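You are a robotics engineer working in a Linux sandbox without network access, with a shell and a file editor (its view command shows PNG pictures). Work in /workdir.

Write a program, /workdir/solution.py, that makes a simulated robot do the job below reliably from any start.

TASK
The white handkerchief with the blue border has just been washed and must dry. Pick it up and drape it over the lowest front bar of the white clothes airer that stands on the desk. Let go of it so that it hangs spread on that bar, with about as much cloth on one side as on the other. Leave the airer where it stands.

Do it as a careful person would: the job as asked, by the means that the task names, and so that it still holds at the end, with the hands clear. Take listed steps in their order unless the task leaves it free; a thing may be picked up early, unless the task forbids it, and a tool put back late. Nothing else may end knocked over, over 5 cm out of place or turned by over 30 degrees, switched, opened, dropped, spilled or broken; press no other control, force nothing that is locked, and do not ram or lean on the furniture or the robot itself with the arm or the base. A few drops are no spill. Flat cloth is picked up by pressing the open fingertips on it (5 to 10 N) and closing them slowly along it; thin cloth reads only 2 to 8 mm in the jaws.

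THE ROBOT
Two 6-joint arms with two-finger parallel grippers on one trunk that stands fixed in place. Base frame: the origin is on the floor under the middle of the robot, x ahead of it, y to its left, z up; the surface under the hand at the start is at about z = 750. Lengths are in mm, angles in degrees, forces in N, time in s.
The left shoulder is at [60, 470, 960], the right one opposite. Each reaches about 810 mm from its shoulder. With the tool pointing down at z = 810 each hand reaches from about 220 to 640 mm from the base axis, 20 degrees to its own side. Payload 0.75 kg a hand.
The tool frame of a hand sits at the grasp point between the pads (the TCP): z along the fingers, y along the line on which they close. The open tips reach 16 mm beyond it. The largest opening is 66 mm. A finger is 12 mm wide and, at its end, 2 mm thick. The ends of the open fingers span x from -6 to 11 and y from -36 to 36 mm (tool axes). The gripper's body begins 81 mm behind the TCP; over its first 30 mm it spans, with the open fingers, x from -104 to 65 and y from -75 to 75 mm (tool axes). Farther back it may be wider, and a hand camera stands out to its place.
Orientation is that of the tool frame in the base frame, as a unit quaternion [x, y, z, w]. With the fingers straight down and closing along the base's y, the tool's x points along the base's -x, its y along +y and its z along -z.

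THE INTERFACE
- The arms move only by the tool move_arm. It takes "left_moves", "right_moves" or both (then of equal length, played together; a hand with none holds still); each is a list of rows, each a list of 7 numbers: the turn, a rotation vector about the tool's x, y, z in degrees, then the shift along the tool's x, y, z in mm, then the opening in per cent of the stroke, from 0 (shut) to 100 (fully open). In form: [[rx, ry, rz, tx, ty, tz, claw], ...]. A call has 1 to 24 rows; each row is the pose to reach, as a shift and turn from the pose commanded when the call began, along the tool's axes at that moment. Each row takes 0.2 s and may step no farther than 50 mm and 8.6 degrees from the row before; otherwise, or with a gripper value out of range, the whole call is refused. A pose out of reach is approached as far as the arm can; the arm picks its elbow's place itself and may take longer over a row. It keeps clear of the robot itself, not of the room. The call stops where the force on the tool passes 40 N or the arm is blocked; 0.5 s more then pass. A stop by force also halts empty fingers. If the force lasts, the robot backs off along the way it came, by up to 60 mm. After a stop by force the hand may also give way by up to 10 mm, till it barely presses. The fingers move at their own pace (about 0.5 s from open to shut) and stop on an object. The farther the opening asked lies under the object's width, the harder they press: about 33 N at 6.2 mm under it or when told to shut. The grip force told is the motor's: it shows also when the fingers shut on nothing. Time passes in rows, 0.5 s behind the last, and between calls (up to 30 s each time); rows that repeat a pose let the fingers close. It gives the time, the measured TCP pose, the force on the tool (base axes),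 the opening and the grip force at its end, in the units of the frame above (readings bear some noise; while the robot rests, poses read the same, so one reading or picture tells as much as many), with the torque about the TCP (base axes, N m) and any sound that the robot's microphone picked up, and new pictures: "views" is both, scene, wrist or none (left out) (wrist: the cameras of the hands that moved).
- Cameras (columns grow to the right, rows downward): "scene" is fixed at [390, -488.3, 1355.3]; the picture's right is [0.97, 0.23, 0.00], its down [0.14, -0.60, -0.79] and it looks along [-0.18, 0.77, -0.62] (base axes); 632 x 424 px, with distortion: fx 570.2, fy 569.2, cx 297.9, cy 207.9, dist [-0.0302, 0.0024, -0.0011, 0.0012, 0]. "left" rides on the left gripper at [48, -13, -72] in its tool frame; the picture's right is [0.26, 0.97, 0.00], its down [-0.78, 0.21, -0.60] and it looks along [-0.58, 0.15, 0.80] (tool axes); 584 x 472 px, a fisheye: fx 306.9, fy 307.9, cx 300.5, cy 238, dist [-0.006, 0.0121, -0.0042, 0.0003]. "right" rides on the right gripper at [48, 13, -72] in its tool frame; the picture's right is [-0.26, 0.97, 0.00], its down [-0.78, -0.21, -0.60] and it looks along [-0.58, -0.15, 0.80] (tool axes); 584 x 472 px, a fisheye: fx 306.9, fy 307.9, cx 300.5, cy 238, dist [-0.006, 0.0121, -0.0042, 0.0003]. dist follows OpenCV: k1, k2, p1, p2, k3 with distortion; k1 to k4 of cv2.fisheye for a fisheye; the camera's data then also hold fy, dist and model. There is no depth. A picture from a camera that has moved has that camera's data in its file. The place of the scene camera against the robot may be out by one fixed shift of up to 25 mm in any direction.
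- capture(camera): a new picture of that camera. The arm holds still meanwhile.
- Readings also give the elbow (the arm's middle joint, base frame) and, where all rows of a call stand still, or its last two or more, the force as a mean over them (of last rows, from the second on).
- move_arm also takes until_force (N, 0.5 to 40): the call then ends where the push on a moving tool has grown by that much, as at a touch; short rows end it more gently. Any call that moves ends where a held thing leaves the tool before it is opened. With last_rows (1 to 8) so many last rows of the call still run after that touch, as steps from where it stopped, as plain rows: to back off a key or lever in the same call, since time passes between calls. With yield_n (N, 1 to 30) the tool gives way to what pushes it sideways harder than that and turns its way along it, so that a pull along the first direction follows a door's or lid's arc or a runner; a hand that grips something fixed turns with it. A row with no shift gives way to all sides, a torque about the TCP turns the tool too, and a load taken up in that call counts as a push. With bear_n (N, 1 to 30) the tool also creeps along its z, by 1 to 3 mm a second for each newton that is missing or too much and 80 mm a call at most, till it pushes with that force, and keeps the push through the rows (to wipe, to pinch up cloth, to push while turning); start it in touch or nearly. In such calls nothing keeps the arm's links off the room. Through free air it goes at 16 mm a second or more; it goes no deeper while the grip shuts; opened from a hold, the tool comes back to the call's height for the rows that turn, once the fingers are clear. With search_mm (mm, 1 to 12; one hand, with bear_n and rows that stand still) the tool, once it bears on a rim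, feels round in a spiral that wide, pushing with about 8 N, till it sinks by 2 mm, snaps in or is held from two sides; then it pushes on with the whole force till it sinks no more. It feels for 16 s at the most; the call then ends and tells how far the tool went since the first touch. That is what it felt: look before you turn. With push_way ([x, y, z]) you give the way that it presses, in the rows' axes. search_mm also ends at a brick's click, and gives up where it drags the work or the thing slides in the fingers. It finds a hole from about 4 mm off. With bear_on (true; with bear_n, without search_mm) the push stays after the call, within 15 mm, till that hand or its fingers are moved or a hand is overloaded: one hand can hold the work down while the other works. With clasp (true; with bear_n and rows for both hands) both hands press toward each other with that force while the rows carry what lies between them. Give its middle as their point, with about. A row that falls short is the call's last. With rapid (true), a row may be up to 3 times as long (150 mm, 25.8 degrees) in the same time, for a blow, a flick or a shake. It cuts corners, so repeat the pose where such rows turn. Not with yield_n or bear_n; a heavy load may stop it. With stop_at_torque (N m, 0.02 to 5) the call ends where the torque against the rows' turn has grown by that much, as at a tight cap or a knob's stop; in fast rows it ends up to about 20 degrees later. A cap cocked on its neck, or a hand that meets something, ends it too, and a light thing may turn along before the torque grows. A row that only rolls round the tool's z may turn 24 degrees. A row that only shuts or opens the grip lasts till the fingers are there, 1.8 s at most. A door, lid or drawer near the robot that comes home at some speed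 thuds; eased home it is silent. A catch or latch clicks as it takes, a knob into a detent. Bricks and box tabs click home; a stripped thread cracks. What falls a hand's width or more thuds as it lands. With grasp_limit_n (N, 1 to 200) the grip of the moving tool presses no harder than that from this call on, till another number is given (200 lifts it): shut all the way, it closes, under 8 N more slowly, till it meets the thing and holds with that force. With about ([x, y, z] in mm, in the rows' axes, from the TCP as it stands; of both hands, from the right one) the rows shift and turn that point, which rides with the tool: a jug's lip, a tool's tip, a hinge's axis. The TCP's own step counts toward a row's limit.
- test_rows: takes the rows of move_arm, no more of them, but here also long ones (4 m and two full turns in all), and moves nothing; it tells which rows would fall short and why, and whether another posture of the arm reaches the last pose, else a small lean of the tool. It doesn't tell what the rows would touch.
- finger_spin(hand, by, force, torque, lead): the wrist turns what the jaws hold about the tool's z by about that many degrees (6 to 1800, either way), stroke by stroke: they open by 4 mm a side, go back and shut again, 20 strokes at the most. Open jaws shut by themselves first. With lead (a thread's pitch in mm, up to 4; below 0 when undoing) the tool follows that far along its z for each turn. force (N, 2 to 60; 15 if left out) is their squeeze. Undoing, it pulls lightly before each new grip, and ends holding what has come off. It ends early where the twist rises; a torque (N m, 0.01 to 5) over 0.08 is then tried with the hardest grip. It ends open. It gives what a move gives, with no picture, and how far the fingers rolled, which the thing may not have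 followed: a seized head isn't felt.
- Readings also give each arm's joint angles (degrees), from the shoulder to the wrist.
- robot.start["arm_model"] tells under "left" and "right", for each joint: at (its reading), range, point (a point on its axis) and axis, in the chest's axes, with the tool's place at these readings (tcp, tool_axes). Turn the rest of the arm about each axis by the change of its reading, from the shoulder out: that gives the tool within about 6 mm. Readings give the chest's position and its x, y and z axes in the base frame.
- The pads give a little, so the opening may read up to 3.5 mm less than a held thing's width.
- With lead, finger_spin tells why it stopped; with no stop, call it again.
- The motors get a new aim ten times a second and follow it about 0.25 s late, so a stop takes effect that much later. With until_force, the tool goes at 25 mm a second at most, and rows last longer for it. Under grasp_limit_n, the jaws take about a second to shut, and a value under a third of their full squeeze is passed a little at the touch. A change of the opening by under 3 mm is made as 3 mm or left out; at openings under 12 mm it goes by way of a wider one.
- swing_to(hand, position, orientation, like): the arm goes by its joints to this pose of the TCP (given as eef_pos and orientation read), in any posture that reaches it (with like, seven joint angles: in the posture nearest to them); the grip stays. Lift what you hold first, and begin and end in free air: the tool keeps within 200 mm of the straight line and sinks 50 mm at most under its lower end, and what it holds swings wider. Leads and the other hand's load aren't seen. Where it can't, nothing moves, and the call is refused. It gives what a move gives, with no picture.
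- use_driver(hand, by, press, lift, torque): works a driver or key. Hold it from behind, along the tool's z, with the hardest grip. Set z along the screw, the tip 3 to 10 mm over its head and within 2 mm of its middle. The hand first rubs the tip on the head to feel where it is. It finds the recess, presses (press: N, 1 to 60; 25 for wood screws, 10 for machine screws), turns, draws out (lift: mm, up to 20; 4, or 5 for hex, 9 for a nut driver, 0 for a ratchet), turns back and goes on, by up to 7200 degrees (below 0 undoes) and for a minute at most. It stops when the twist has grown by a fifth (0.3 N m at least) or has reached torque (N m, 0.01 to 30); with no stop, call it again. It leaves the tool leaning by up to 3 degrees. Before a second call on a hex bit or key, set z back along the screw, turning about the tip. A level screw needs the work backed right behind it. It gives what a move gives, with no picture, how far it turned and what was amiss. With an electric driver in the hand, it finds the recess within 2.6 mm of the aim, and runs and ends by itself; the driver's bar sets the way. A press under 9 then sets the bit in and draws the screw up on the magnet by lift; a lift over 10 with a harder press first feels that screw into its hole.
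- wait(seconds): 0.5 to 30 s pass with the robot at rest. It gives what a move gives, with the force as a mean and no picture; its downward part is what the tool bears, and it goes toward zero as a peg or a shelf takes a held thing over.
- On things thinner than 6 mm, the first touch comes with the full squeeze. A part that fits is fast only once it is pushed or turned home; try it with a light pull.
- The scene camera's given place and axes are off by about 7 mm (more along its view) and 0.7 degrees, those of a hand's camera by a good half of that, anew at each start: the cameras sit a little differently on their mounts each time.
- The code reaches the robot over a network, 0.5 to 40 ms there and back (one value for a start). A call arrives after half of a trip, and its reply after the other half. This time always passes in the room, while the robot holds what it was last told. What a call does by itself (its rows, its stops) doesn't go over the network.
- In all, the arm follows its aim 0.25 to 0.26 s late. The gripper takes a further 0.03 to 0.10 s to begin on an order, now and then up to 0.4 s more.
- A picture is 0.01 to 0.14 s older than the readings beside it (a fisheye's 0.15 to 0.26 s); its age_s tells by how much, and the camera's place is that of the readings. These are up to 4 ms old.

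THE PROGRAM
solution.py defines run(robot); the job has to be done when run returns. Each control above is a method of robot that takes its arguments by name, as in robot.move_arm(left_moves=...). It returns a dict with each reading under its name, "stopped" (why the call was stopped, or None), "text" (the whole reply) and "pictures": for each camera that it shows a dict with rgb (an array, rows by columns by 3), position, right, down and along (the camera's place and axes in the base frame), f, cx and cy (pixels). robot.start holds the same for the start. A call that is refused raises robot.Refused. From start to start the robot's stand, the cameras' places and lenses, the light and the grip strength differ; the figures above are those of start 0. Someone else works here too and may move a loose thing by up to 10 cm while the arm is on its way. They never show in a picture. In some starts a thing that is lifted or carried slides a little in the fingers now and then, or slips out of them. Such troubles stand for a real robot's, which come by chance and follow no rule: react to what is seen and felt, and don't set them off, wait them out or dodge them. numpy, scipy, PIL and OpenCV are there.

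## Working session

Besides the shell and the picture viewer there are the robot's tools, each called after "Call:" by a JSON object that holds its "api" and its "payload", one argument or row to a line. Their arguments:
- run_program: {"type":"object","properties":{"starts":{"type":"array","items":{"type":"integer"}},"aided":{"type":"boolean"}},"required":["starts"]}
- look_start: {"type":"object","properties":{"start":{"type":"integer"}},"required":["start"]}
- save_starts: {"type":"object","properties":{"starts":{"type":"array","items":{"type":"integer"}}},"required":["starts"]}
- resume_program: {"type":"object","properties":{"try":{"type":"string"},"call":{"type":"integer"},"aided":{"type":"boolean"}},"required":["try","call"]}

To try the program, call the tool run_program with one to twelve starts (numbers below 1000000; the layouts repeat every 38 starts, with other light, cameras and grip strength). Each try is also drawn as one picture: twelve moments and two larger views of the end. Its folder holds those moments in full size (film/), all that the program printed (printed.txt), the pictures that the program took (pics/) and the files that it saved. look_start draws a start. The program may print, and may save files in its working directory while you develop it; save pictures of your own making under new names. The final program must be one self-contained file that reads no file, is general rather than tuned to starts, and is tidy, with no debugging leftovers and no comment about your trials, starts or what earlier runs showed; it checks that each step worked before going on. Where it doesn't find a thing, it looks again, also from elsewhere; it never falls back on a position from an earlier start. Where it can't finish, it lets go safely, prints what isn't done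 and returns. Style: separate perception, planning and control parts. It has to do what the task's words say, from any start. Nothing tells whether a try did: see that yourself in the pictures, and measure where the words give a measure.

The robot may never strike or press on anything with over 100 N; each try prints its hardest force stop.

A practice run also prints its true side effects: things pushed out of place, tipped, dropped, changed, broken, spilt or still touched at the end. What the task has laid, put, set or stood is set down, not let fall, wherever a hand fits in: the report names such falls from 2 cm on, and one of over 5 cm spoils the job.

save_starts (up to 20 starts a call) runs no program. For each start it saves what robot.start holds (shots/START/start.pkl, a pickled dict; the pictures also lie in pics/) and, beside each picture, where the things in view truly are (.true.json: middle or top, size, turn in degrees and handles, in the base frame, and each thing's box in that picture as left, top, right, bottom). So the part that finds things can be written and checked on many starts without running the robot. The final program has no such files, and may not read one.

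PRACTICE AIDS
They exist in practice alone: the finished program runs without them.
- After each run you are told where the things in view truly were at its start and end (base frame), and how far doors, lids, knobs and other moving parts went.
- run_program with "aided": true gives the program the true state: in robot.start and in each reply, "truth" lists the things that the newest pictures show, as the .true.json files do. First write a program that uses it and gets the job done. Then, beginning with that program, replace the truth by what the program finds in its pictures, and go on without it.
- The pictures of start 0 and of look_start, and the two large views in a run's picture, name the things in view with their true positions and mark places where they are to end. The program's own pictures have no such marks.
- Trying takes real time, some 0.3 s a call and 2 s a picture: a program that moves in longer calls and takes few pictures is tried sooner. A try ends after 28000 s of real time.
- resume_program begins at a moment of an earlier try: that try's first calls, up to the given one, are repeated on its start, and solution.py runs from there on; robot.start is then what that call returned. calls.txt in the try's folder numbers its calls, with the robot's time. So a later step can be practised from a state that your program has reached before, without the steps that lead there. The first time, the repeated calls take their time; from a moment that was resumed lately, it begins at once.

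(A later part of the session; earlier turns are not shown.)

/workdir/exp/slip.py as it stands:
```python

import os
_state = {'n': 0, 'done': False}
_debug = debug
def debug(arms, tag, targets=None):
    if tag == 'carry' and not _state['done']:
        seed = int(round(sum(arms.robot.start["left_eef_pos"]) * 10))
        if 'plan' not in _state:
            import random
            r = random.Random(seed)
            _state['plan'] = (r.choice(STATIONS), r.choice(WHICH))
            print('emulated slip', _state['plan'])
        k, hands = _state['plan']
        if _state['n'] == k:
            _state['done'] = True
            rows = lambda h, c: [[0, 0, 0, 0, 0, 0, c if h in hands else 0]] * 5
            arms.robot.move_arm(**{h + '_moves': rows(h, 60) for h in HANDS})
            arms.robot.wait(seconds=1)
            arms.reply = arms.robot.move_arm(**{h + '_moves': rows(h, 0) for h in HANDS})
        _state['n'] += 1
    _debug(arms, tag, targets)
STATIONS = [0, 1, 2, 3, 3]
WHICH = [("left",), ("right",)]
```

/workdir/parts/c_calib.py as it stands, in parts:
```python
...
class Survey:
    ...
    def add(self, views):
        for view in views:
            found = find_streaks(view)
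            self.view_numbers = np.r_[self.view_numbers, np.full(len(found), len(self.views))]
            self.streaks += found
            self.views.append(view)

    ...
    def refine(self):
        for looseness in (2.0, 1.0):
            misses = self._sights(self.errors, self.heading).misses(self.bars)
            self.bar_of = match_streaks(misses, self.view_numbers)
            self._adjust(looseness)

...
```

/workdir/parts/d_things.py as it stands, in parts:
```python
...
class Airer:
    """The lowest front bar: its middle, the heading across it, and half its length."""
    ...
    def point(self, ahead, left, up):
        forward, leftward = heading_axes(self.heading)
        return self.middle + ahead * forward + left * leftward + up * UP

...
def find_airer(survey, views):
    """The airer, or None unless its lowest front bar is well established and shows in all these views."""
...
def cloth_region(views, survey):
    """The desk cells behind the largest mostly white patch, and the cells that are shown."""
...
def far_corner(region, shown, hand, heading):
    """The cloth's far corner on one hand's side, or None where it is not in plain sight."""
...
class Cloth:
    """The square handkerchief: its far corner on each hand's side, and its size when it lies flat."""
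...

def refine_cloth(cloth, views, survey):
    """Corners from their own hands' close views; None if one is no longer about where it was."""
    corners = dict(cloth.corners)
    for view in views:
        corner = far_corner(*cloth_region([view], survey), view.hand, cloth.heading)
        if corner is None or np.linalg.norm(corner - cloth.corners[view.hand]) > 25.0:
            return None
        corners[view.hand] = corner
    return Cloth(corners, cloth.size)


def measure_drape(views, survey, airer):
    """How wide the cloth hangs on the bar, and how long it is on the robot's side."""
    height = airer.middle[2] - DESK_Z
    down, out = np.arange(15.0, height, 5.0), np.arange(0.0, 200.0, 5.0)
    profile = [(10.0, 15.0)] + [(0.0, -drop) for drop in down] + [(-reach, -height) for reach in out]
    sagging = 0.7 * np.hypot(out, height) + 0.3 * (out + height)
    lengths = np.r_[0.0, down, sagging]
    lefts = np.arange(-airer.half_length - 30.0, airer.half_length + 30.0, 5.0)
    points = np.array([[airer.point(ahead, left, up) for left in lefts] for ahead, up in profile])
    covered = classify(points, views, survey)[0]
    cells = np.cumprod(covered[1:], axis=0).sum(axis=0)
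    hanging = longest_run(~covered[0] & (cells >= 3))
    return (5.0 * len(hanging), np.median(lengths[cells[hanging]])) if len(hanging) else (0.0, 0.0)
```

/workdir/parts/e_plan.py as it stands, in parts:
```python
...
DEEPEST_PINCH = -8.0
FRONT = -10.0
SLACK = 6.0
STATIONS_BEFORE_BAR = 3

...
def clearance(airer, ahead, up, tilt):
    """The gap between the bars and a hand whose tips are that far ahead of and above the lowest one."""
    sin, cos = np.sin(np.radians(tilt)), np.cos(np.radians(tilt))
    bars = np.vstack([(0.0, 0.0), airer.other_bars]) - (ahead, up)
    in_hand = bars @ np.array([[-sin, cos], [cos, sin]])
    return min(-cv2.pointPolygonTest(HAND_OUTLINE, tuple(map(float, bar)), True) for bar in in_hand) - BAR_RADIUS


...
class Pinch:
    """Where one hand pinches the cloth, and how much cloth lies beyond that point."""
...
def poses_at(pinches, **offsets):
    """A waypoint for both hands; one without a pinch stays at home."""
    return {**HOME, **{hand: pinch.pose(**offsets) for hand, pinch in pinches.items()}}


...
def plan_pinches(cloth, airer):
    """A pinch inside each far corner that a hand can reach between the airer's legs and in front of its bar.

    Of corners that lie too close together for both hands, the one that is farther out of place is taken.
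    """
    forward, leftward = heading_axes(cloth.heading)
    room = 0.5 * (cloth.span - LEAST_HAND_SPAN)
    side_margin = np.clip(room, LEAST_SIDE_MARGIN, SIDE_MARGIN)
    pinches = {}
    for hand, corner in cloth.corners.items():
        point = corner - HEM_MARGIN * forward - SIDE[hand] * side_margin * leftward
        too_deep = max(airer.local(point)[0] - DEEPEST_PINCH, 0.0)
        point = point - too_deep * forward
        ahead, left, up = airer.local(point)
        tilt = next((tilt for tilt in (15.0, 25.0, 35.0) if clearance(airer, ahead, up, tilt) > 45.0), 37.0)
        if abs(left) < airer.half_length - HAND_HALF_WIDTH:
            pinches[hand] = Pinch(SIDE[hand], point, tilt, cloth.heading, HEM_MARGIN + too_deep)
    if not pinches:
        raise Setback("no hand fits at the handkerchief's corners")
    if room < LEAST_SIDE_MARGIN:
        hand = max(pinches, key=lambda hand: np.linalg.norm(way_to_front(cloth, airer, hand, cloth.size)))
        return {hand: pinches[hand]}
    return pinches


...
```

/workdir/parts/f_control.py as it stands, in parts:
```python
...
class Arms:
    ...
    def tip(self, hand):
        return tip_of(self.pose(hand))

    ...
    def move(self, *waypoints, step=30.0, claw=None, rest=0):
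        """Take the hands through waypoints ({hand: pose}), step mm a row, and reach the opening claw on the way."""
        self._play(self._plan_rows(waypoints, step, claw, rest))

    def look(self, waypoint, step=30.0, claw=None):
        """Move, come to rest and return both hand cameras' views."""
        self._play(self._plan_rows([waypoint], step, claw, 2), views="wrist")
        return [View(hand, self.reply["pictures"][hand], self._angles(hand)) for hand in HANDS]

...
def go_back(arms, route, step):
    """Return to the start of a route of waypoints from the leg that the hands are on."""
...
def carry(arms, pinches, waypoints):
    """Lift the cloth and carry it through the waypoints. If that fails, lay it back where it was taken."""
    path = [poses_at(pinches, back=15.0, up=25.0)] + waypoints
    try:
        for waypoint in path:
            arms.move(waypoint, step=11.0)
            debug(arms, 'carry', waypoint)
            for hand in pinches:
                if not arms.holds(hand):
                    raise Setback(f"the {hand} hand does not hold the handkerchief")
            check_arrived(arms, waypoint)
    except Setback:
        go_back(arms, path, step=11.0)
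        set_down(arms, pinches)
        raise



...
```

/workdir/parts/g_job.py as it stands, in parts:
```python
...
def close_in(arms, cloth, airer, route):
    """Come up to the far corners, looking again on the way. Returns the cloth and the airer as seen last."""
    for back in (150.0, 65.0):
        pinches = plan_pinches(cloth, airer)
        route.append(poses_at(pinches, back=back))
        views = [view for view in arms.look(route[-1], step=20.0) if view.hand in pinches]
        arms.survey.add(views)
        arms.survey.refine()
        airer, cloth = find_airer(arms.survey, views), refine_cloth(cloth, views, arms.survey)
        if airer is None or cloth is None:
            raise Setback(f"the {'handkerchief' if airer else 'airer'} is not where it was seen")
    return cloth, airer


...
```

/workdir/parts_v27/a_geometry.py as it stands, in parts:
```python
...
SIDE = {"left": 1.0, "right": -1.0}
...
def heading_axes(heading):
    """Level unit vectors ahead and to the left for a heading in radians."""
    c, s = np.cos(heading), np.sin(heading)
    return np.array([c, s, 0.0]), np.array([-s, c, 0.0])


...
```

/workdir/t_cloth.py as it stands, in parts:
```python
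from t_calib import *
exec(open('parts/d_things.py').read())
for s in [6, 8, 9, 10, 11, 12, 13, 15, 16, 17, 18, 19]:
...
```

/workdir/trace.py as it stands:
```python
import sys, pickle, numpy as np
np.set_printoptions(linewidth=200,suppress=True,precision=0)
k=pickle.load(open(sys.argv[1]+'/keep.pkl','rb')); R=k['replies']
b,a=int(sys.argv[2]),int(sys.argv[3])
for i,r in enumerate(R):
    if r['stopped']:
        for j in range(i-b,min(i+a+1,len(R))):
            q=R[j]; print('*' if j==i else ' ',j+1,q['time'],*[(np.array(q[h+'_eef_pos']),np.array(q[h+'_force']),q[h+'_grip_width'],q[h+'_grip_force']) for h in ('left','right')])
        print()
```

View /workdir/tmp/close.png

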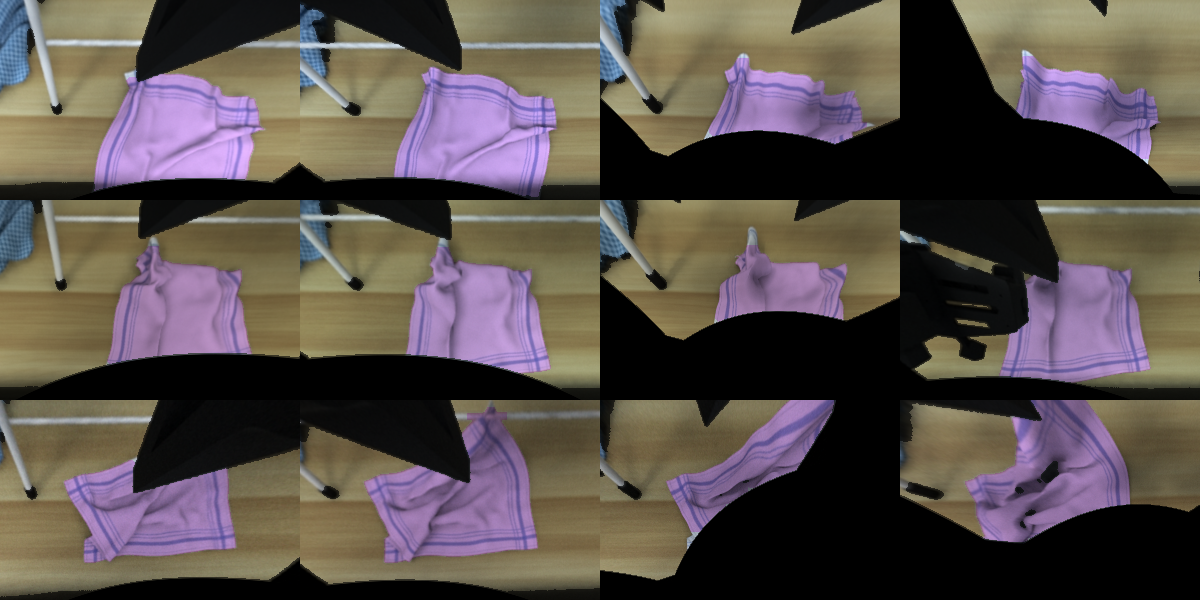

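```bash
cd /workdir; python3 - <<'EOF'
def sub(path, old, new):
    s = open(path).read()
    assert s.count(old) == 1, (path, old, s.count(old))
    open(path, 'w').write(s.replace(old, new))
s = open('parts/d_things.py').read()
a = s.index('def refine_cloth'); b = s.index('def measure_drape')
s = s[:a] + '''def refine_cloth(cloth, views, survey, hands):
    """These hands' corners from close by; None if one is no longer about where it was.

    A hand's own view is the most exact, but only both views together tell a raised fold from a corner.
    """
    corners = dict(cloth.corners)
    for hand in hands:
        own = [view for view in views if view.hand == hand]
        found = [far_corner(*cloth_region(some, survey), hand, cloth.heading) for some in (own, views)]
        found = [corner for corner in found if corner is not None and np.linalg.norm(corner - corners[hand]) < 25.0]
        if not found:
            return None
        corners[hand] = found[0]
    return Cloth(corners, cloth.size)


''' + s[b:]
open('parts/d_things.py', 'w').write(s)
sub('parts/g_job.py', '''        views = [view for view in arms.look(route[-1], step=20.0) if view.hand in pinches]
        arms.survey.add(views)
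        arms.survey.refine()
        airer, cloth = find_airer(arms.survey, views), refine_cloth(cloth, views, arms.survey)
''', '''        views = arms.look(route[-1], step=20.0)
        close_views = [view for view in views if view.hand in pinches]
        arms.survey.add(close_views)
        arms.survey.refine()
        airer, cloth = find_airer(arms.survey, close_views), refine_cloth(cloth, views, arms.survey, pinches)
''')
sub('parts/e_plan.py', '''    forward, leftward = heading_axes(cloth.heading)
    room''', '''    forward, leftward = heading_axes(cloth.heading)
    heading = np.clip(cloth.heading, airer.heading - GREATEST_SKEW, airer.heading + GREATEST_SKEW)
    room''')
sub('parts/e_plan.py', "Pinch(SIDE[hand], point, tilt, cloth.heading,", "Pinch(SIDE[hand], point, tilt, heading,")
sub('parts/e_plan.py', "FRONT = -10.0\n", "GREATEST_SKEW = np.radians(7.0)\nFRONT = -10.0\n")
sub('parts/e_plan.py', "STATIONS_BEFORE_BAR = 3", "STATIONS_BEFORE_BAR = 2")
EOF
cat > t_clear.py <<'EOF'
from lib import *
A=Airer(np.array([446,0,872.]),0,300,np.array([[81,233.]]))
for ahead in (-8,-20,-40,-60):
    print(ahead,[ (t,round(clearance(A,ahead,-121,t))) for t in (15,25,35,37)], 'path', [round(clearance(A,ahead-b*np.sin(np.radians(37)),-121+b*np.cos(np.radians(37))+u,37)) for b,u in ((0,14),(0,35),(15,25),(65,0),(100,0),(150,0))])
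EOF
python3 t_clear.py;  sed -i 's/^STATIONS = .*/STATIONS = [1, 2, 3, 3]/' exp/slip.py; ./xbuild.sh exp/slip.py
```

```text
-8 [(15, -18), (25, 3), (35, 22), (37, 25)] path [24, 17, 24, 47, 59, 83]
-20 [(15, -6), (25, 14), (35, 25), (37, 27)] path [36, 28, 35, 59, 71, 95]
-40 [(15, 14), (25, 20), (35, 28), (37, 30)] path [43, 46, 53, 78, 90, 115]
-60 [(15, 12), (25, 19), (35, 35), (37, 40)] path [51, 65, 73, 97, 109, 135]
```

Call:
{"api": "run_program", "payload": {
  "starts": [0,1,2,3,4,5,6,7]
}}

```text
start 0: the program ran to its end; ended at 180 s after 76 calls; force stops 0; side effects: none; picture: runs/030_start0/film.png
truly, at the start (base frame, mm): white handkerchief middle [292.0, 1.0, 750.0], its own corners [[142.0, 143.0, 721.0], [147.0, -157.0, 742.0], [451.0, -142.0, 751.0], [428.0, 168.0, 751.0]], 93% lying open; blue check shirt middle [602.0, 417.0, 767.0], its own corners (two of the hem, then the upper outer ends) [[647.0, 238.0, 761.0], [792.0, 469.0, 753.0], [679.0, 543.0, 754.0], [498.0, 288.0, 751.0]], the middle of its top edge [708.0, 352.0, 751.0], 32% lying open; spray bottle trigger middle [667.0, -401.0, 975.0], turned to -0.0 degrees (shut 0.0, open 20.0)
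truly, at the end (base frame, mm): white handkerchief middle [437.0, 70.0, 816.0], its own corners [[408.0, 152.0, 751.0], [329.0, 23.0, 753.0], [449.0, 76.0, 766.0], [486.0, 127.0, 751.0]], 23% lying open
truly, parts that move: spray bottle trigger turns from 0 (shut) to 20 (open) degrees: -0 at the start, -0 to -0 on the way, -0 at the end; lint roller drum turns from 0 (shut) to 360 (open) degrees: -0 at the start, -0 to -0 on the way, -0 at the end; blue peg arm turns from 0 (shut) to 22 (open) degrees: -0 at the start, -0 to -0 on the way, -0 at the end; red peg arm turns from 0 (shut) to 22 (open) degrees: -0 at the start, -0 to -0 on the way, -0 at the end; green peg arm turns from 0 (shut) to 22 (open) degrees: -0 at the start, -0 to -0 on the way, -0 at the end
emulated slip (3, ('right',))
The handkerchief slipped from the right hand over the bar.
Starting over: the handkerchief did not stay on the bar
Starting over: no hand fits at the handkerchief's corners
Starting over: no hand fits at the handkerchief's corners
Starting over: no hand fits at the handkerchief's corners
Starting over: no hand fits at the handkerchief's corners
Starting over: no hand fits at the handkerchief's corners
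Not done: the handkerchief does not hang on the bar

start 1: the program ran to its end; ended at 276 s after 113 calls; force stops 0; side effects: none; picture: runs/030_start1/film.png
truly, at the start (base frame, mm): white handkerchief middle [242.0, -49.0, 750.0], its own corners [[92.0, 93.0, 721.0], [97.0, -207.0, 742.0], [401.0, -192.0, 751.0], [378.0, 118.0, 751.0]], 93% lying open; blue check shirt middle [551.0, 367.0, 767.0], its own corners (two of the hem, then the upper outer ends) [[597.0, 188.0, 761.0], [742.0, 419.0, 753.0], [629.0, 493.0, 754.0], [448.0, 239.0, 751.0]], the middle of its top edge [658.0, 302.0, 751.0], 32% lying open
truly, at the end (base frame, mm): white handkerchief middle [394.0, -2.0, 809.0], its own corners [[327.0, 157.0, 753.0], [328.0, -148.0, 753.0], [453.0, -127.0, 751.0], [437.0, 136.0, 755.0]], 34% lying open
truly, parts that move: lint roller drum turns from 0 (shut) to 360 (open) degrees: -0 at the start, -0 to -0 on the way, -0 at the end; spray bottle trigger turns from 0 (shut) to 20 (open) degrees: -0 at the start, -0 to -0 on the way, -0 at the end; blue peg arm turns from 0 (shut) to 22 (open) degrees: -0 at the start, -0 to -0 on the way, -0 at the end; red peg arm turns from 0 (shut) to 22 (open) degrees: -0 at the start, -0 to -0 on the way, -0 at the end; green peg arm turns from 0 (shut) to 22 (open) degrees: -0 at the start, -0 to -0 on the way, -0 at the end
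emulated slip (2, ('right',))
Starting over: the right hand does not hold the handkerchief
Starting over: the handkerchief first had to be drawn out from the airer
Starting over: the handkerchief first had to be drawn out from the airer
Done, the handkerchief hangs: 104% of its width lies on the bar, 51% of its length on the near side.

start 2: the program ran to its end; ended at 83 s after 35 calls; force stops 0; side effects: none; picture: runs/030_start2/film.png
truly, at the start (base frame, mm): white handkerchief middle [292.0, -49.0, 750.0], its own corners [[142.0, 93.0, 721.0], [147.0, -207.0, 742.0], [451.0, -192.0, 751.0], [428.0, 118.0, 751.0]], 93% lying open; spray bottle trigger middle [667.0, -451.0, 975.0], turned to -0.0 degrees (shut 0.0, open 20.0); blue check shirt middle [602.0, 367.0, 767.0], its own corners (two of the hem, then the upper outer ends) [[647.0, 188.0, 761.0], [792.0, 419.0, 753.0], [679.0, 493.0, 754.0], [498.0, 238.0, 751.0]], the middle of its top edge [708.0, 302.0, 751.0], 32% lying open; clothes airer middle [645.0, -120.0, 1399.0], turned -90.0 degrees
truly, at the end (base frame, mm): white handkerchief middle [433.0, 44.0, 811.0], its own corners [[419.0, 180.0, 752.0], [322.0, -29.0, 753.0], [455.0, -3.0, 776.0], [495.0, 106.0, 751.0]], 30% lying open
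truly, parts that move: spray bottle trigger turns from 0 (shut) to 20 (open) degrees: -0 at the start, -0 to -0 on the way, -0 at the end; lint roller drum turns from 0 (shut) to 360 (open) degrees: -0 at the start, -0 to -0 on the way, -0 at the end; blue peg arm turns from 0 (shut) to 22 (open) degrees: -0 at the start, -0 to -0 on the way, -0 at the end; red peg arm turns from 0 (shut) to 22 (open) degrees: -0 at the start, -0 to -0 on the way, -0 at the end; green peg arm turns from 0 (shut) to 22 (open) degrees: -0 at the start, -0 to -0 on the way, -0 at the end
emulated slip (3, ('right',))
The handkerchief slipped from the right hand over the bar.
Not done: the handkerchief hangs unevenly: 71% of its width lies on the bar, 54% of its length on the near side

start 3: the program ran to its end; ended at 82 s after 34 calls; force stops 0; side effects: none; picture: runs/030_start3/film.png
truly, at the start (base frame, mm): white handkerchief middle [292.0, 1.0, 750.0], its own corners [[142.0, 143.0, 721.0], [147.0, -157.0, 742.0], [451.0, -142.0, 751.0], [428.0, 168.0, 751.0]], 93% lying open; spray bottle trigger middle [667.0, -401.0, 975.0], turned to -0.0 degrees (shut 0.0, open 20.0)
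truly, at the end (base frame, mm): white handkerchief middle [421.0, 52.0, 808.0], its own corners [[401.0, 222.0, 753.0], [288.0, -52.0, 753.0], [428.0, 21.0, 784.0], [475.0, 129.0, 751.0]], 40% lying open
truly, parts that move: spray bottle trigger turns from 0 (shut) to 20 (open) degrees: -0 at the start, -0 to -0 on the way, -0 at the end; lint roller drum turns from 0 (shut) to 360 (open) degrees: -0 at the start, -0 to -0 on the way, -0 at the end; blue peg arm turns from 0 (shut) to 22 (open) degrees: -0 at the start, -0 to -0 on the way, -0 at the end; red peg arm turns from 0 (shut) to 22 (open) degrees: -0 at the start, -0 to -0 on the way, -0 at the end; green peg arm turns from 0 (shut) to 22 (open) degrees: -0 at the start, -0 to -0 on the way, -0 at the end
emulated slip (3, ('right',))
The handkerchief slipped from the right hand over the bar.
Not done: the handkerchief hangs unevenly: 72% of its width lies on the bar, 64% of its length on the near side

start 4: the program ran to its end; ended at 79 s after 34 calls; force stops 0; side effects: none; picture: runs/030_start4/film.png
truly, at the start (base frame, mm): white handkerchief middle [242.0, -49.0, 750.0], its own corners [[92.0, 93.0, 721.0], [97.0, -207.0, 742.0], [401.0, -192.0, 751.0], [378.0, 118.0, 751.0]], 93% lying open; spray bottle trigger middle [617.0, -451.0, 975.0], turned to -0.0 degrees (shut 0.0, open 20.0); clothes airer middle [595.0, -120.0, 1399.0], turned -90.0 degrees; blue check shirt middle [552.0, 367.0, 767.0], its own corners (two of the hem, then the upper outer ends) [[597.0, 188.0, 761.0], [742.0, 419.0, 753.0], [629.0, 493.0, 754.0], [448.0, 238.0, 751.0]], the middle of its top edge [658.0, 302.0, 751.0], 32% lying open; spray bottle middle [630.0, -485.0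, 885.0], turned -70.0 degrees
truly, at the end (base frame, mm): white handkerchief middle [377.0, -80.0, 809.0], its own corners [[259.0, 35.0, 755.0], [357.0, -214.0, 753.0], [448.0, -137.0, 751.0], [413.0, -64.0, 761.0]], 37% lying open
truly, parts that move: spray bottle trigger turns from 0 (shut) to 20 (open) degrees: -0 at the start, -0 to -0 on the way, -0 at the end; lint roller drum turns from 0 (shut) to 360 (open) degrees: -0 at the start, -0 to -0 on the way, -0 at the end; blue peg arm turns from 0 (shut) to 22 (open) degrees: -0 at the start, -0 to -0 on the way, -0 at the end; red peg arm turns from 0 (shut) to 22 (open) degrees: -0 at the start, -0 to -0 on the way, -0 at the end; green peg arm turns from 0 (shut) to 22 (open) degrees: -0 at the start, -0 to -0 on the way, -0 at the end
emulated slip (3, ('left',))
The handkerchief slipped from the left hand over the bar.
Not done: the handkerchief hangs unevenly: 63% of its width lies on the bar, 64% of its length on the near side

start 5: the program ran to its end; ended at 213 s after 88 calls; force stops 0; side effects: none; picture: runs/030_start5/film.png
truly, at the start (base frame, mm): white handkerchief middle [292.0, -49.0, 750.0], its own corners [[142.0, 93.0, 721.0], [147.0, -207.0, 742.0], [451.0, -192.0, 751.0], [428.0, 118.0, 751.0]], 93% lying open; spray bottle trigger middle [667.0, -451.0, 975.0], turned to -0.0 degrees (shut 0.0, open 20.0)
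truly, at the end (base frame, mm): white handkerchief middle [445.0, -10.0, 805.0], its own corners [[391.0, 158.0, 752.0], [358.0, -146.0, 753.0], [481.0, -166.0, 751.0], [509.0, 131.0, 761.0]], 41% lying open
truly, parts that move: spray bottle trigger turns from 0 (shut) to 20 (open) degrees: -0 at the start, -0 to -0 on the way, -0 at the end; lint roller drum turns from 0 (shut) to 360 (open) degrees: -0 at the start, -0 to -0 on the way, -0 at the end; blue peg arm turns from 0 (shut) to 22 (open) degrees: -0 at the start, -0 to -0 on the way, -0 at the end; red peg arm turns from 0 (shut) to 22 (open) degrees: -0 at the start, -0 to -0 on the way, -0 at the end; green peg arm turns from 0 (shut) to 22 (open) degrees: -0 at the start, -0 to -0 on the way, -0 at the end
emulated slip (1, ('right',))
Starting over: the right hand does not hold the handkerchief
Starting over: the handkerchief first had to be drawn out from the airer
Done, the handkerchief hangs: 103% of its width lies on the bar, 48% of its length on the near side.

start 6: the program ran to its end; ended at 284 s after 112 calls; force stops 0; side effects: none; picture: runs/030_start6/film.png
truly, at the start (base frame, mm): white handkerchief middle [292.0, 1.0, 750.0], its own corners [[142.0, 143.0, 721.0], [147.0, -157.0, 742.0], [451.0, -142.0, 751.0], [428.0, 168.0, 751.0]], 93% lying open; blue check shirt middle [602.0, 417.0, 767.0], its own corners (two of the hem, then the upper outer ends) [[647.0, 238.0, 761.0], [792.0, 469.0, 753.0], [679.0, 543.0, 754.0], [498.0, 288.0, 751.0]], the middle of its top edge [708.0, 352.0, 751.0], 32% lying open
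truly, at the end (base frame, mm): white handkerchief middle [343.0, -1.0, 758.0], its own corners [[293.0, 205.0, 755.0], [151.0, -66.0, 750.0], [405.0, -178.0, 758.0], [421.0, 95.0, 751.0]], 73% lying open
truly, parts that move: spray bottle trigger turns from 0 (shut) to 20 (open) degrees: -0 at the start, -0 to -0 on the way, -0 at the end; lint roller drum turns from 0 (shut) to 360 (open) degrees: -0 at the start, -0 to -0 on the way, -0 at the end; iron heat dial turns from 0 (shut) to 270 (open) degrees: 0 at the start, 0 to 0 on the way, 0 at the end
emulated slip (2, ('left',))
Starting over: the left hand does not hold the handkerchief
Starting over: the handkerchief first had to be drawn out from the airer
Starting over: the handkerchief first had to be drawn out from the airer
Starting over: the handkerchief is not where it was seen
Starting over: the handkerchief is not where it was seen
Starting over: the handkerchief is not where it was seen
Not done: the handkerchief does not hang on the bar

start 7: the program ran to its end; ended at 318 s after 132 calls; force stops 0; side effects: none; picture: runs/030_start7/film.png
truly, at the start (base frame, mm): white handkerchief middle [242.0, -49.0, 750.0], its own corners [[92.0, 93.0, 721.0], [97.0, -207.0, 742.0], [401.0, -192.0, 751.0], [378.0, 118.0, 751.0]], 93% lying open; blue check shirt middle [552.0, 367.0, 767.0], its own corners (two of the hem, then the upper outer ends) [[597.0, 188.0, 761.0], [742.0, 419.0, 753.0], [629.0, 493.0, 754.0], [448.0, 238.0, 751.0]], the middle of its top edge [658.0, 302.0, 751.0], 32% lying open; clothes airer middle [595.0, -120.0, 1399.0], turned -90.0 degrees; spray bottle middle [630.0, -485.0, 885.0], turned -70.0 degrees
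truly, at the end (base frame, mm): white handkerchief middle [381.0, 8.0, 808.0], its own corners [[316.0, 162.0, 755.0], [310.0, -143.0, 753.0], [435.0, -114.0, 756.0], [411.0, 123.0, 760.0]], 35% lying open
truly, parts that move: lint roller drum turns from 0 (shut) to 360 (open) degrees: -0 at the start, -0 to -0 on the way, -0 at the end; blue peg arm turns from 0 (shut) to 22 (open) degrees: -0 at the start, -0 to -0 on the way, -0 at the end; spray bottle trigger turns from 0 (shut) to 20 (open) degrees: -0 at the start, -0 to -0 on the way, -0 at the end; red peg arm turns from 0 (shut) to 22 (open) degrees: -0 at the start, -0 to -0 on the way, -0 at the end; green peg arm turns from 0 (shut) to 22 (open) degrees: -0 at the start, -0 to -0 on the way, -0 at the end
emulated slip (2, ('right',))
Starting over: the right hand does not hold the handkerchief
Starting over: the handkerchief first had to be drawn out from the airer
Starting over: the handkerchief first had to be drawn out from the airer
Starting over: the handkerchief first had to be drawn out from the airer
Done, the handkerchief hangs: 88% of its width lies on the bar, 55% of its length on the near side.
```

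```bash
cd /workdir; python3 - <<'EOF'
def sub(path, old, new):
    s = open(path).read()
    assert s.count(old) == 1, (path, old, s.count(old))
    open(path, 'w').write(s.replace(old, new))
sub('parts/e_plan.py', "STATIONS_BEFORE_BAR = 2", "STATIONS_BEFORE_BAR = 3")
sub('parts/f_control.py', '''        go_back(arms, path, step=11.0)
        set_down''', '''        if any(arms.tip(hand)[2] > pinch.point[2] + 130.0 for hand, pinch in pinches.items()):
            arms.move(poses_at(pinches, back=190.0), poses_at(pinches, back=170.0, up=-70.0), step=11.0)
        else:
            go_back(arms, path, step=11.0)
        set_down''')
EOF
sed -i 's/^STATIONS = .*/STATIONS = [2, 3, 3, 3]/' exp/slip.py; ./xbuild.sh exp/slip.py
```

```text
(no output)
```

Call:
{"api": "run_program", "payload": {
  "starts": [0,1,2,3,4,5,6,7]
}}

```text
start 0: the program ran to its end; ended at 278 s after 106 calls; force stops 0; side effects: none; picture: runs/031_start0/film.png
truly, at the start (base frame, mm): white handkerchief middle [292.0, 1.0, 750.0], its own corners [[142.0, 143.0, 721.0], [147.0, -157.0, 742.0], [451.0, -142.0, 751.0], [428.0, 168.0, 751.0]], 93% lying open; blue check shirt middle [602.0, 417.0, 767.0], its own corners (two of the hem, then the upper outer ends) [[647.0, 238.0, 761.0], [792.0, 469.0, 753.0], [679.0, 543.0, 754.0], [498.0, 288.0, 751.0]], the middle of its top edge [708.0, 352.0, 751.0], 32% lying open; spray bottle trigger middle [667.0, -401.0, 975.0], turned to -0.0 degrees (shut 0.0, open 20.0)
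truly, at the end (base frame, mm): white handkerchief middle [362.0, -7.0, 760.0], its own corners [[248.0, 114.0, 753.0], [288.0, -192.0, 752.0], [430.0, -105.0, 751.0], [429.0, 148.0, 751.0]], 60% lying open
truly, parts that move: spray bottle trigger turns from 0 (shut) to 20 (open) degrees: -0 at the start, -0 to -0 on the way, -0 at the end; lint roller drum turns from 0 (shut) to 360 (open) degrees: -0 at the start, -0 to -0 on the way, -0 at the end; iron heat dial turns from 0 (shut) to 270 (open) degrees: 0 at the start, 0 to 0 on the way, 0 at the end
emulated slip (3, ('right',))
Starting over: the right hand does not hold the handkerchief
Starting over: the handkerchief first had to be drawn out from the airer
Starting over: the handkerchief first had to be drawn out from the airer
Starting over: the handkerchief is not where it was seen
Starting over: the handkerchief is not where it was seen
Starting over: the handkerchief is not where it was seen
Not done: the handkerchief does not hang on the bar

start 1: the program ran to its end; ended at 280 s after 110 calls; force stops 0; side effects: none; picture: runs/031_start1/film.png
truly, at the start (base frame, mm): white handkerchief middle [242.0, -49.0, 750.0], its own corners [[92.0, 93.0, 721.0], [97.0, -207.0, 742.0], [401.0, -192.0, 751.0], [378.0, 118.0, 751.0]], 93% lying open; blue check shirt middle [551.0, 367.0, 767.0], its own corners (two of the hem, then the upper outer ends) [[597.0, 188.0, 761.0], [742.0, 419.0, 753.0], [629.0, 493.0, 754.0], [448.0, 239.0, 751.0]], the middle of its top edge [658.0, 302.0, 751.0], 32% lying open
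truly, at the end (base frame, mm): white handkerchief middle [311.0, -23.0, 764.0], its own corners [[199.0, 141.0, 754.0], [221.0, -165.0, 752.0], [396.0, -101.0, 886.0], [380.0, 115.0, 751.0]], 54% lying open
truly, parts that move: lint roller drum turns from 0 (shut) to 360 (open) degrees: -0 at the start, -0 to -0 on the way, -0 at the end; spray bottle trigger turns from 0 (shut) to 20 (open) degrees: -0 at the start, -0 to -0 on the way, -0 at the end
emulated slip (3, ('right',))
Starting over: the right hand does not hold the handkerchief
Starting over: the handkerchief first had to be drawn out from the airer
Starting over: the handkerchief first had to be drawn out from the airer
Starting over: the handkerchief is not where it was seen
Starting over: the handkerchief is not where it was seen
Starting over: the handkerchief is not where it was seen
Not done: the handkerchief does not hang on the bar

start 2: the program ran to its end; ended at 209 s after 79 calls; force stops 0; side effects: none; picture: runs/031_start2/film.png
truly, at the start (base frame, mm): white handkerchief middle [292.0, -49.0, 750.0], its own corners [[142.0, 93.0, 721.0], [147.0, -207.0, 742.0], [451.0, -192.0, 751.0], [428.0, 118.0, 751.0]], 93% lying open; spray bottle trigger middle [667.0, -451.0, 975.0], turned to -0.0 degrees (shut 0.0, open 20.0); blue check shirt middle [602.0, 367.0, 767.0], its own corners (two of the hem, then the upper outer ends) [[647.0, 188.0, 761.0], [792.0, 419.0, 753.0], [679.0, 493.0, 754.0], [498.0, 238.0, 751.0]], the middle of its top edge [708.0, 302.0, 751.0], 32% lying open; clothes airer middle [645.0, -120.0, 1399.0], turned -90.0 degrees
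truly, at the end (base frame, mm): white handkerchief middle [352.0, -10.0, 768.0], its own corners [[263.0, 137.0, 755.0], [295.0, -150.0, 752.0], [453.0, -91.0, 887.0], [431.0, 118.0, 753.0]], 48% lying open
truly, parts that move: spray bottle trigger turns from 0 (shut) to 20 (open) degrees: -0 at the start, -0 to -0 on the way, -0 at the end; lint roller drum turns from 0 (shut) to 360 (open) degrees: -0 at the start, -0 to -0 on the way, -0 at the end
emulated slip (3, ('right',))
Starting over: the right hand does not hold the handkerchief
Starting over: the handkerchief is not where it was seen
Starting over: the handkerchief is not where it was seen
Starting over: the handkerchief is not where it was seen
Starting over: the handkerchief is not where it was seen
Starting over: the handkerchief is not where it was seen
Not done: the handkerchief does not hang on the bar

start 3: the program ran to its end; ended at 338 s after 130 calls; force stops 2, the hardest at 40 N; side effects: none; picture: runs/031_start3/film.png
truly, at the start (base frame, mm): white handkerchief middle [292.0, 1.0, 750.0], its own corners [[142.0, 143.0, 721.0], [147.0, -157.0, 742.0], [451.0, -142.0, 751.0], [428.0, 168.0, 751.0]], 93% lying open; spray bottle trigger middle [667.0, -401.0, 975.0], turned to -0.0 degrees (shut 0.0, open 20.0)
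truly, at the end (base frame, mm): white handkerchief middle [320.0, -64.0, 760.0], its own corners [[286.0, 107.0, 755.0], [202.0, -182.0, 752.0], [394.0, -227.0, 762.0], [433.0, 62.0, 751.0]], 58% lying open
truly, parts that move: spray bottle trigger turns from 0 (shut) to 20 (open) degrees: -0 at the start, -0 to -0 on the way, -0 at the end; lint roller drum turns from 0 (shut) to 360 (open) degrees: -0 at the start, -0 to -0 on the way, -0 at the end; iron heat dial turns from 0 (shut) to 270 (open) degrees: 0 at the start, 0 to 0 on the way, 0 at the end
emulated slip (3, ('right',))
Starting over: the right hand does not hold the handkerchief
Starting over: the handkerchief first had to be drawn out from the airer
Starting over: the handkerchief first had to be drawn out from the airer
Starting over: the handkerchief first had to be drawn out from the airer
Starting over: a move was stopped in row 2 (right hand): the force on the tool passed its limit at 40 N (the readings are from after the stop); the commanded pose is now the measured one
Starting over: a move was stopped in row 12 (right hand): the force on the tool passed its limit at 40 N (the readings are from after the stop); the commanded pose is now the measured one
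Not done: the handkerchief does not hang on the bar

start 4: the program ran to its end; ended at 157 s after 65 calls; force stops 0; side effects: none; picture: runs/031_start4/film.png
truly, at the start (base frame, mm): white handkerchief middle [242.0, -49.0, 750.0], its own corners [[92.0, 93.0, 721.0], [97.0, -207.0, 742.0], [401.0, -192.0, 751.0], [378.0, 118.0, 751.0]], 93% lying open; spray bottle trigger middle [617.0, -451.0, 975.0], turned to -0.0 degrees (shut 0.0, open 20.0); clothes airer middle [595.0, -120.0, 1399.0], turned -90.0 degrees; blue check shirt middle [552.0, 367.0, 767.0], its own corners (two of the hem, then the upper outer ends) [[597.0, 188.0, 761.0], [742.0, 419.0, 753.0], [629.0, 493.0, 754.0], [448.0, 238.0, 751.0]], the middle of its top edge [658.0, 302.0, 751.0], 32% lying open; spray bottle middle [630.0, -485.0, 885.0], turned -70.0 degrees
truly, at the end (base frame, mm): white handkerchief middle [416.0, 12.0, 812.0], its own corners [[363.0, 170.0, 811.0], [334.0, -28.0, 751.0], [423.0, -161.0, 751.0], [526.0, 91.0, 752.0]], 31% lying open
truly, parts that move: spray bottle trigger turns from 0 (shut) to 20 (open) degrees: -0 at the start, -0 to -0 on the way, -0 at the end; lint roller drum turns from 0 (shut) to 360 (open) degrees: -0 at the start, -0 to -0 on the way, -0 at the end; blue peg arm turns from 0 (shut) to 22 (open) degrees: -0 at the start, -0 to -0 on the way, -0 at the end; red peg arm turns from 0 (shut) to 22 (open) degrees: -0 at the start, -0 to -0 on the way, -0 at the end; green peg arm turns from 0 (shut) to 22 (open) degrees: -0 at the start, -0 to -0 on the way, -0 at the end
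emulated slip (3, ('left',))
Starting over: the left hand does not hold the handkerchief
Not done: the handkerchief hangs unevenly: 94% of its width lies on the bar, 31% of its length on the near side

start 5: the program ran to its end; ended at 254 s after 97 calls; force stops 0; side effects: none; picture: runs/031_start5/film.png
truly, at the start (base frame, mm): white handkerchief middle [292.0, -49.0, 750.0], its own corners [[142.0, 93.0, 721.0], [147.0, -207.0, 742.0], [451.0, -192.0, 751.0], [428.0, 118.0, 751.0]], 93% lying open; spray bottle trigger middle [667.0, -451.0, 975.0], turned to -0.0 degrees (shut 0.0, open 20.0)
truly, at the end (base frame, mm): white handkerchief middle [364.0, -42.0, 759.0], its own corners [[177.0, 54.0, 755.0], [281.0, -229.0, 752.0], [517.0, -57.0, 753.0], [472.0, 116.0, 751.0]], 78% lying open
truly, parts that move: spray bottle trigger turns from 0 (shut) to 20 (open) degrees: -0 at the start, -0 to -0 on the way, -0 at the end; lint roller drum turns from 0 (shut) to 360 (open) degrees: -0 at the start, -0 to -0 on the way, -0 at the end
emulated slip (2, ('right',))
Starting over: the right hand does not hold the handkerchief
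Starting over: the handkerchief first had to be drawn out from the airer
Starting over: the handkerchief is not where it was seen
Starting over: the handkerchief is not where it was seen
Starting over: the handkerchief is not where it was seen
Starting over: the handkerchief is not where it was seen
Not done: the handkerchief does not hang on the bar

start 6: the program ran to its end; ended at 260 s after 101 calls; force stops 0; side effects: none; picture: runs/031_start6/film.png
truly, at the start (base frame, mm): white handkerchief middle [292.0, 1.0, 750.0], its own corners [[142.0, 143.0, 721.0], [147.0, -157.0, 742.0], [451.0, -142.0, 751.0], [428.0, 168.0, 751.0]], 93% lying open; blue check shirt middle [602.0, 417.0, 767.0], its own corners (two of the hem, then the upper outer ends) [[647.0, 238.0, 761.0], [792.0, 469.0, 753.0], [679.0, 543.0, 754.0], [498.0, 288.0, 751.0]], the middle of its top edge [708.0, 352.0, 751.0], 32% lying open
truly, at the end (base frame, mm): white handkerchief middle [505.0, -14.0, 766.0], its own corners [[578.0, 156.0, 753.0], [515.0, 66.0, 771.0], [514.0, -160.0, 751.0], [515.0, 14.0, 751.0]], 36% lying open
truly, parts that move: spray bottle trigger turns from 0 (shut) to 20 (open) degrees: -0 at the start, -0 to -0 on the way, -0 at the end; lint roller drum turns from 0 (shut) to 360 (open) degrees: -0 at the start, -0 to -0 on the way, -0 at the end; blue peg arm turns from 0 (shut) to 22 (open) degrees: -0 at the start, -0 to -0 on the way, -0 at the end; red peg arm turns from 0 (shut) to 22 (open) degrees: -0 at the start, -0 to -0 on the way, -0 at the end; green peg arm turns from 0 (shut) to 22 (open) degrees: -0 at the start, -0 to -0 on the way, -0 at the end
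emulated slip (3, ('left',))
Starting over: the left hand does not hold the handkerchief
Starting over: the handkerchief did not stay on the bar
Starting over: the handkerchief is not where it was seen
Starting over: the handkerchief is not where it was seen
Starting over: the handkerchief is not where it was seen
Starting over: the handkerchief is not where it was seen
Not done: the handkerchief does not hang on the bar

start 7: the program ran to its end; ended at 273 s after 106 calls; force stops 0; side effects: handkerchief is still touched; picture: runs/031_start7/film.png
truly, at the start (base frame, mm): white handkerchief middle [242.0, -49.0, 750.0], its own corners [[92.0, 93.0, 721.0], [97.0, -207.0, 742.0], [401.0, -192.0, 751.0], [378.0, 118.0, 751.0]], 93% lying open; blue check shirt middle [552.0, 367.0, 767.0], its own corners (two of the hem, then the upper outer ends) [[597.0, 188.0, 761.0], [742.0, 419.0, 753.0], [629.0, 493.0, 754.0], [448.0, 238.0, 751.0]], the middle of its top edge [658.0, 302.0, 751.0], 32% lying open; clothes airer middle [595.0, -120.0, 1399.0], turned -90.0 degrees; spray bottle middle [630.0, -485.0, 885.0], turned -70.0 degrees
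truly, at the end (base frame, mm): white handkerchief middle [338.0, 16.0, 758.0], its own corners [[149.0, 97.0, 760.0], [334.0, -141.0, 752.0], [447.0, -52.0, 778.0], [366.0, 105.0, 768.0]], 39% lying open
truly, parts that move: lint roller drum turns from 0 (shut) to 360 (open) degrees: -0 at the start, -0 to -0 on the way, -0 at the end
emulated slip (3, ('right',))
Starting over: the right hand does not hold the handkerchief
Starting over: the handkerchief first had to be drawn out from the airer
Starting over: the handkerchief first had to be drawn out from the airer
Starting over: the handkerchief is not where it was seen
Starting over: the handkerchief is not where it was seen
Starting over: the handkerchief is not where it was seen
Not done: the handkerchief does not hang on the bar
```

```bash
cd /workdir; python3 - <<'EOF'
def sub(path, old, new):
    s = open(path).read()
    assert s.count(old) == 1, (path, old, s.count(old))
    open(path, 'w').write(s.replace(old, new))
sub('parts/f_control.py', '''        if any(arms.tip(hand)[2] > pinch.point[2] + 130.0 for hand, pinch in pinches.items()):
            arms.move(poses_at(pinches, back=190.0), poses_at(pinches, back=170.0, up=-70.0), step=11.0)
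        else:
            go_back(arms, path, step=11.0)
        set_down''', '''        go_back(arms, path, step=11.0)
        set_down''')
EOF
cut -c1-190 runs/031_start3/log.txt | tail -32; python3 trace.py runs/031_start3 1 0
```

```text
hover r 223.8 tip [444.2 -87.5 770.4] lean 0.0 [ 0.1 -0.5  0.  -1.  -0.4  5.4] F [-8.1, -10.7, 6.7] w 66.0
press l 226.8 tip [ 265.   129.4 1026.1] lean 1.0  F [1.9, -2.6, -5.7] w 66.0
press r 226.8 tip [447.8 -84.  753.7] lean 0.5  F [-14.9, -17.3, 18.1] w 66.0
levels {'right': 0.56}
   off level [-0.31]
   off level [-0.31]
   off level [-0.06]
shut l 241.3 tip [ 265.   129.6 1030.2] lean 0.7  F [4.4, -9.4, 1.7] w 0.0
shut r 241.3 tip [447.9 -69.9 754.4] lean 0.3  F [0.3, 2.5, 8.1] w 2.2
carry l 242.9 tip [ 265.   129.6 1030.3] lean 0.7 [ 0.7  0.4 -0.   0.1 -0.6 -4.8] F [4.1, -8.9, 1.0] w 0.0
carry r 242.9 tip [438.7 -73.4 777.6] lean -0.8 [ -1.    0.9   0.1   0.   -2.1 -13.8] F [10.2, 11.9, -9.3] w 2.2
carry l 246.0 tip [ 264.9  129.7 1030.5] lean 0.6 [ 0.6  0.4 -0.   0.  -0.5 -4.6] F [3.1, -6.2, 1.6] w 0.0
carry r 246.0 tip [ 341.7 -161.9  773.2] lean -0.7 [-0.7  0.2 -0.   2.6  0.4 -6.2] F [6.0, 9.9, -9.3] w 2.2
hover l 247.8 tip [ 264.9  129.8 1030.6] lean 0.6 [ 0.6  0.4 -0.   0.  -0.4 -4.5] F [4.0, -6.6, 1.3] w 0.0
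hover r 247.8 tip [ 342.8 -158.8  775.3] lean 0.8 [ 0.9 -0.9  0.2  3.3  3.1  6.9] F [-0.4, 2.7, 5.1] w 2.2
press l 250.9 tip [ 264.9  129.7 1030.8] lean 0.6  F [3.4, -6.6, 1.3] w 0.0
press r 250.9 tip [ 341.3 -162.4  753.7] lean 0.1  F [-5.0, -9.2, 15.4] w 2.2
SETBACK the handkerchief first had to be drawn out from the airer
survey [24  8  9 10  8  8  6] 0.3
airer [443. -43. 878.] 0.2 265.0 cloth {'left': array([460.3,  63.3, 751. ]), 'right': array([ 447., -216.,  751.])} 304 280 [(37.0, 28.0), (37.0, 28.0)]
hover l 288.2 tip [429.8  27.2 770.6] lean -0.3 [-0.3  0.1 -0.2 -0.8  0.4  5.6] F [-6.9, 10.4, 5.9] w 66.0
hover r 288.2 tip [ 420.3 -176.2  771.5] lean 0.3 [ 0.3 -0.5 -0.1 -0.7  0.6  6.5] F [-4.3, -5.4, 6.1] w 66.0
press l 291.2 tip [434.7  24.1 755.1] lean -0.2  F [-6.6, 11.7, 13.7] w 66.0
press r 291.2 tip [ 422.8 -174.5  755.1] lean 0.8  F [-19.6, -10.1, 29.1] w 66.0
STOP stopped in row 2 (right hand): the force on the tool passed its limit at 40 N (the readings are from after the stop); the commanded pose is now the measured one [65.8, 65.1]
SETBACK a move was stopped in row 2 (right hand): the force on the tool passed its limit at 40 N (the readings are from after the stop); the commanded pose is now the measured one
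survey [24  8  9 10  8  7  8] 0.2
airer [442. -49. 878.] 0.1 270.0 cloth {'left': array([446.3,  57.3, 751. ]), 'right': array([ 449., -212.,  751.])} 304 269 [(37.0, 28.0), (37.0, 28.0)]
hover l 326.6 tip [417.5  24.2 770.6] lean -0.2 [-0.2 -0.2 -0.1 -1.3 -0.1  5.6] F [-8.2, 13.8, 6.1] w 66.0
hover r 326.6 tip [ 420.7 -179.4  770.7] lean 0.4 [ 0.4 -0.2  0.4 -0.   0.1  5.7] F [-5.5, -4.0, 5.4] w 66.0
STOP stopped in row 12 (right hand): the force on the tool passed its limit at 40 N (the readings are from after the stop); the commanded pose is now the measured one [66.0, 66.0]
SETBACK a move was stopped in row 12 (right hand): the force on the tool passed its limit at 40 N (the readings are from after the stop); the commanded pose is now the measured one
  110 291.2 (array([430.,  24., 768.]), array([-7., 12., 14.]), 66.0, 0.0) (array([ 415., -162.,  771.]), array([-20., -10.,  29.]), 66.0, 0.2)
* 111 292.3 (array([431.,  19., 770.]), array([ 1., -4.,  1.]), 65.8, 0.0) (array([ 416., -161.,  773.]), array([-5., -4.,  4.]), 65.1, 0.1)

  123 326.6 (array([413.,  23., 783.]), array([-8., 14.,  6.]), 66.0, 0.0) (array([ 412., -170.,  787.]), array([-6., -4.,  5.]), 66.0, 0.1)
* 124 329.7 (array([418.,  20., 769.]), array([ 1., -1.,  1.]), 66.0, 0.1) (array([ 412., -170.,  771.]), array([-4., -4.,  3.]), 66.0, 0.1)
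```

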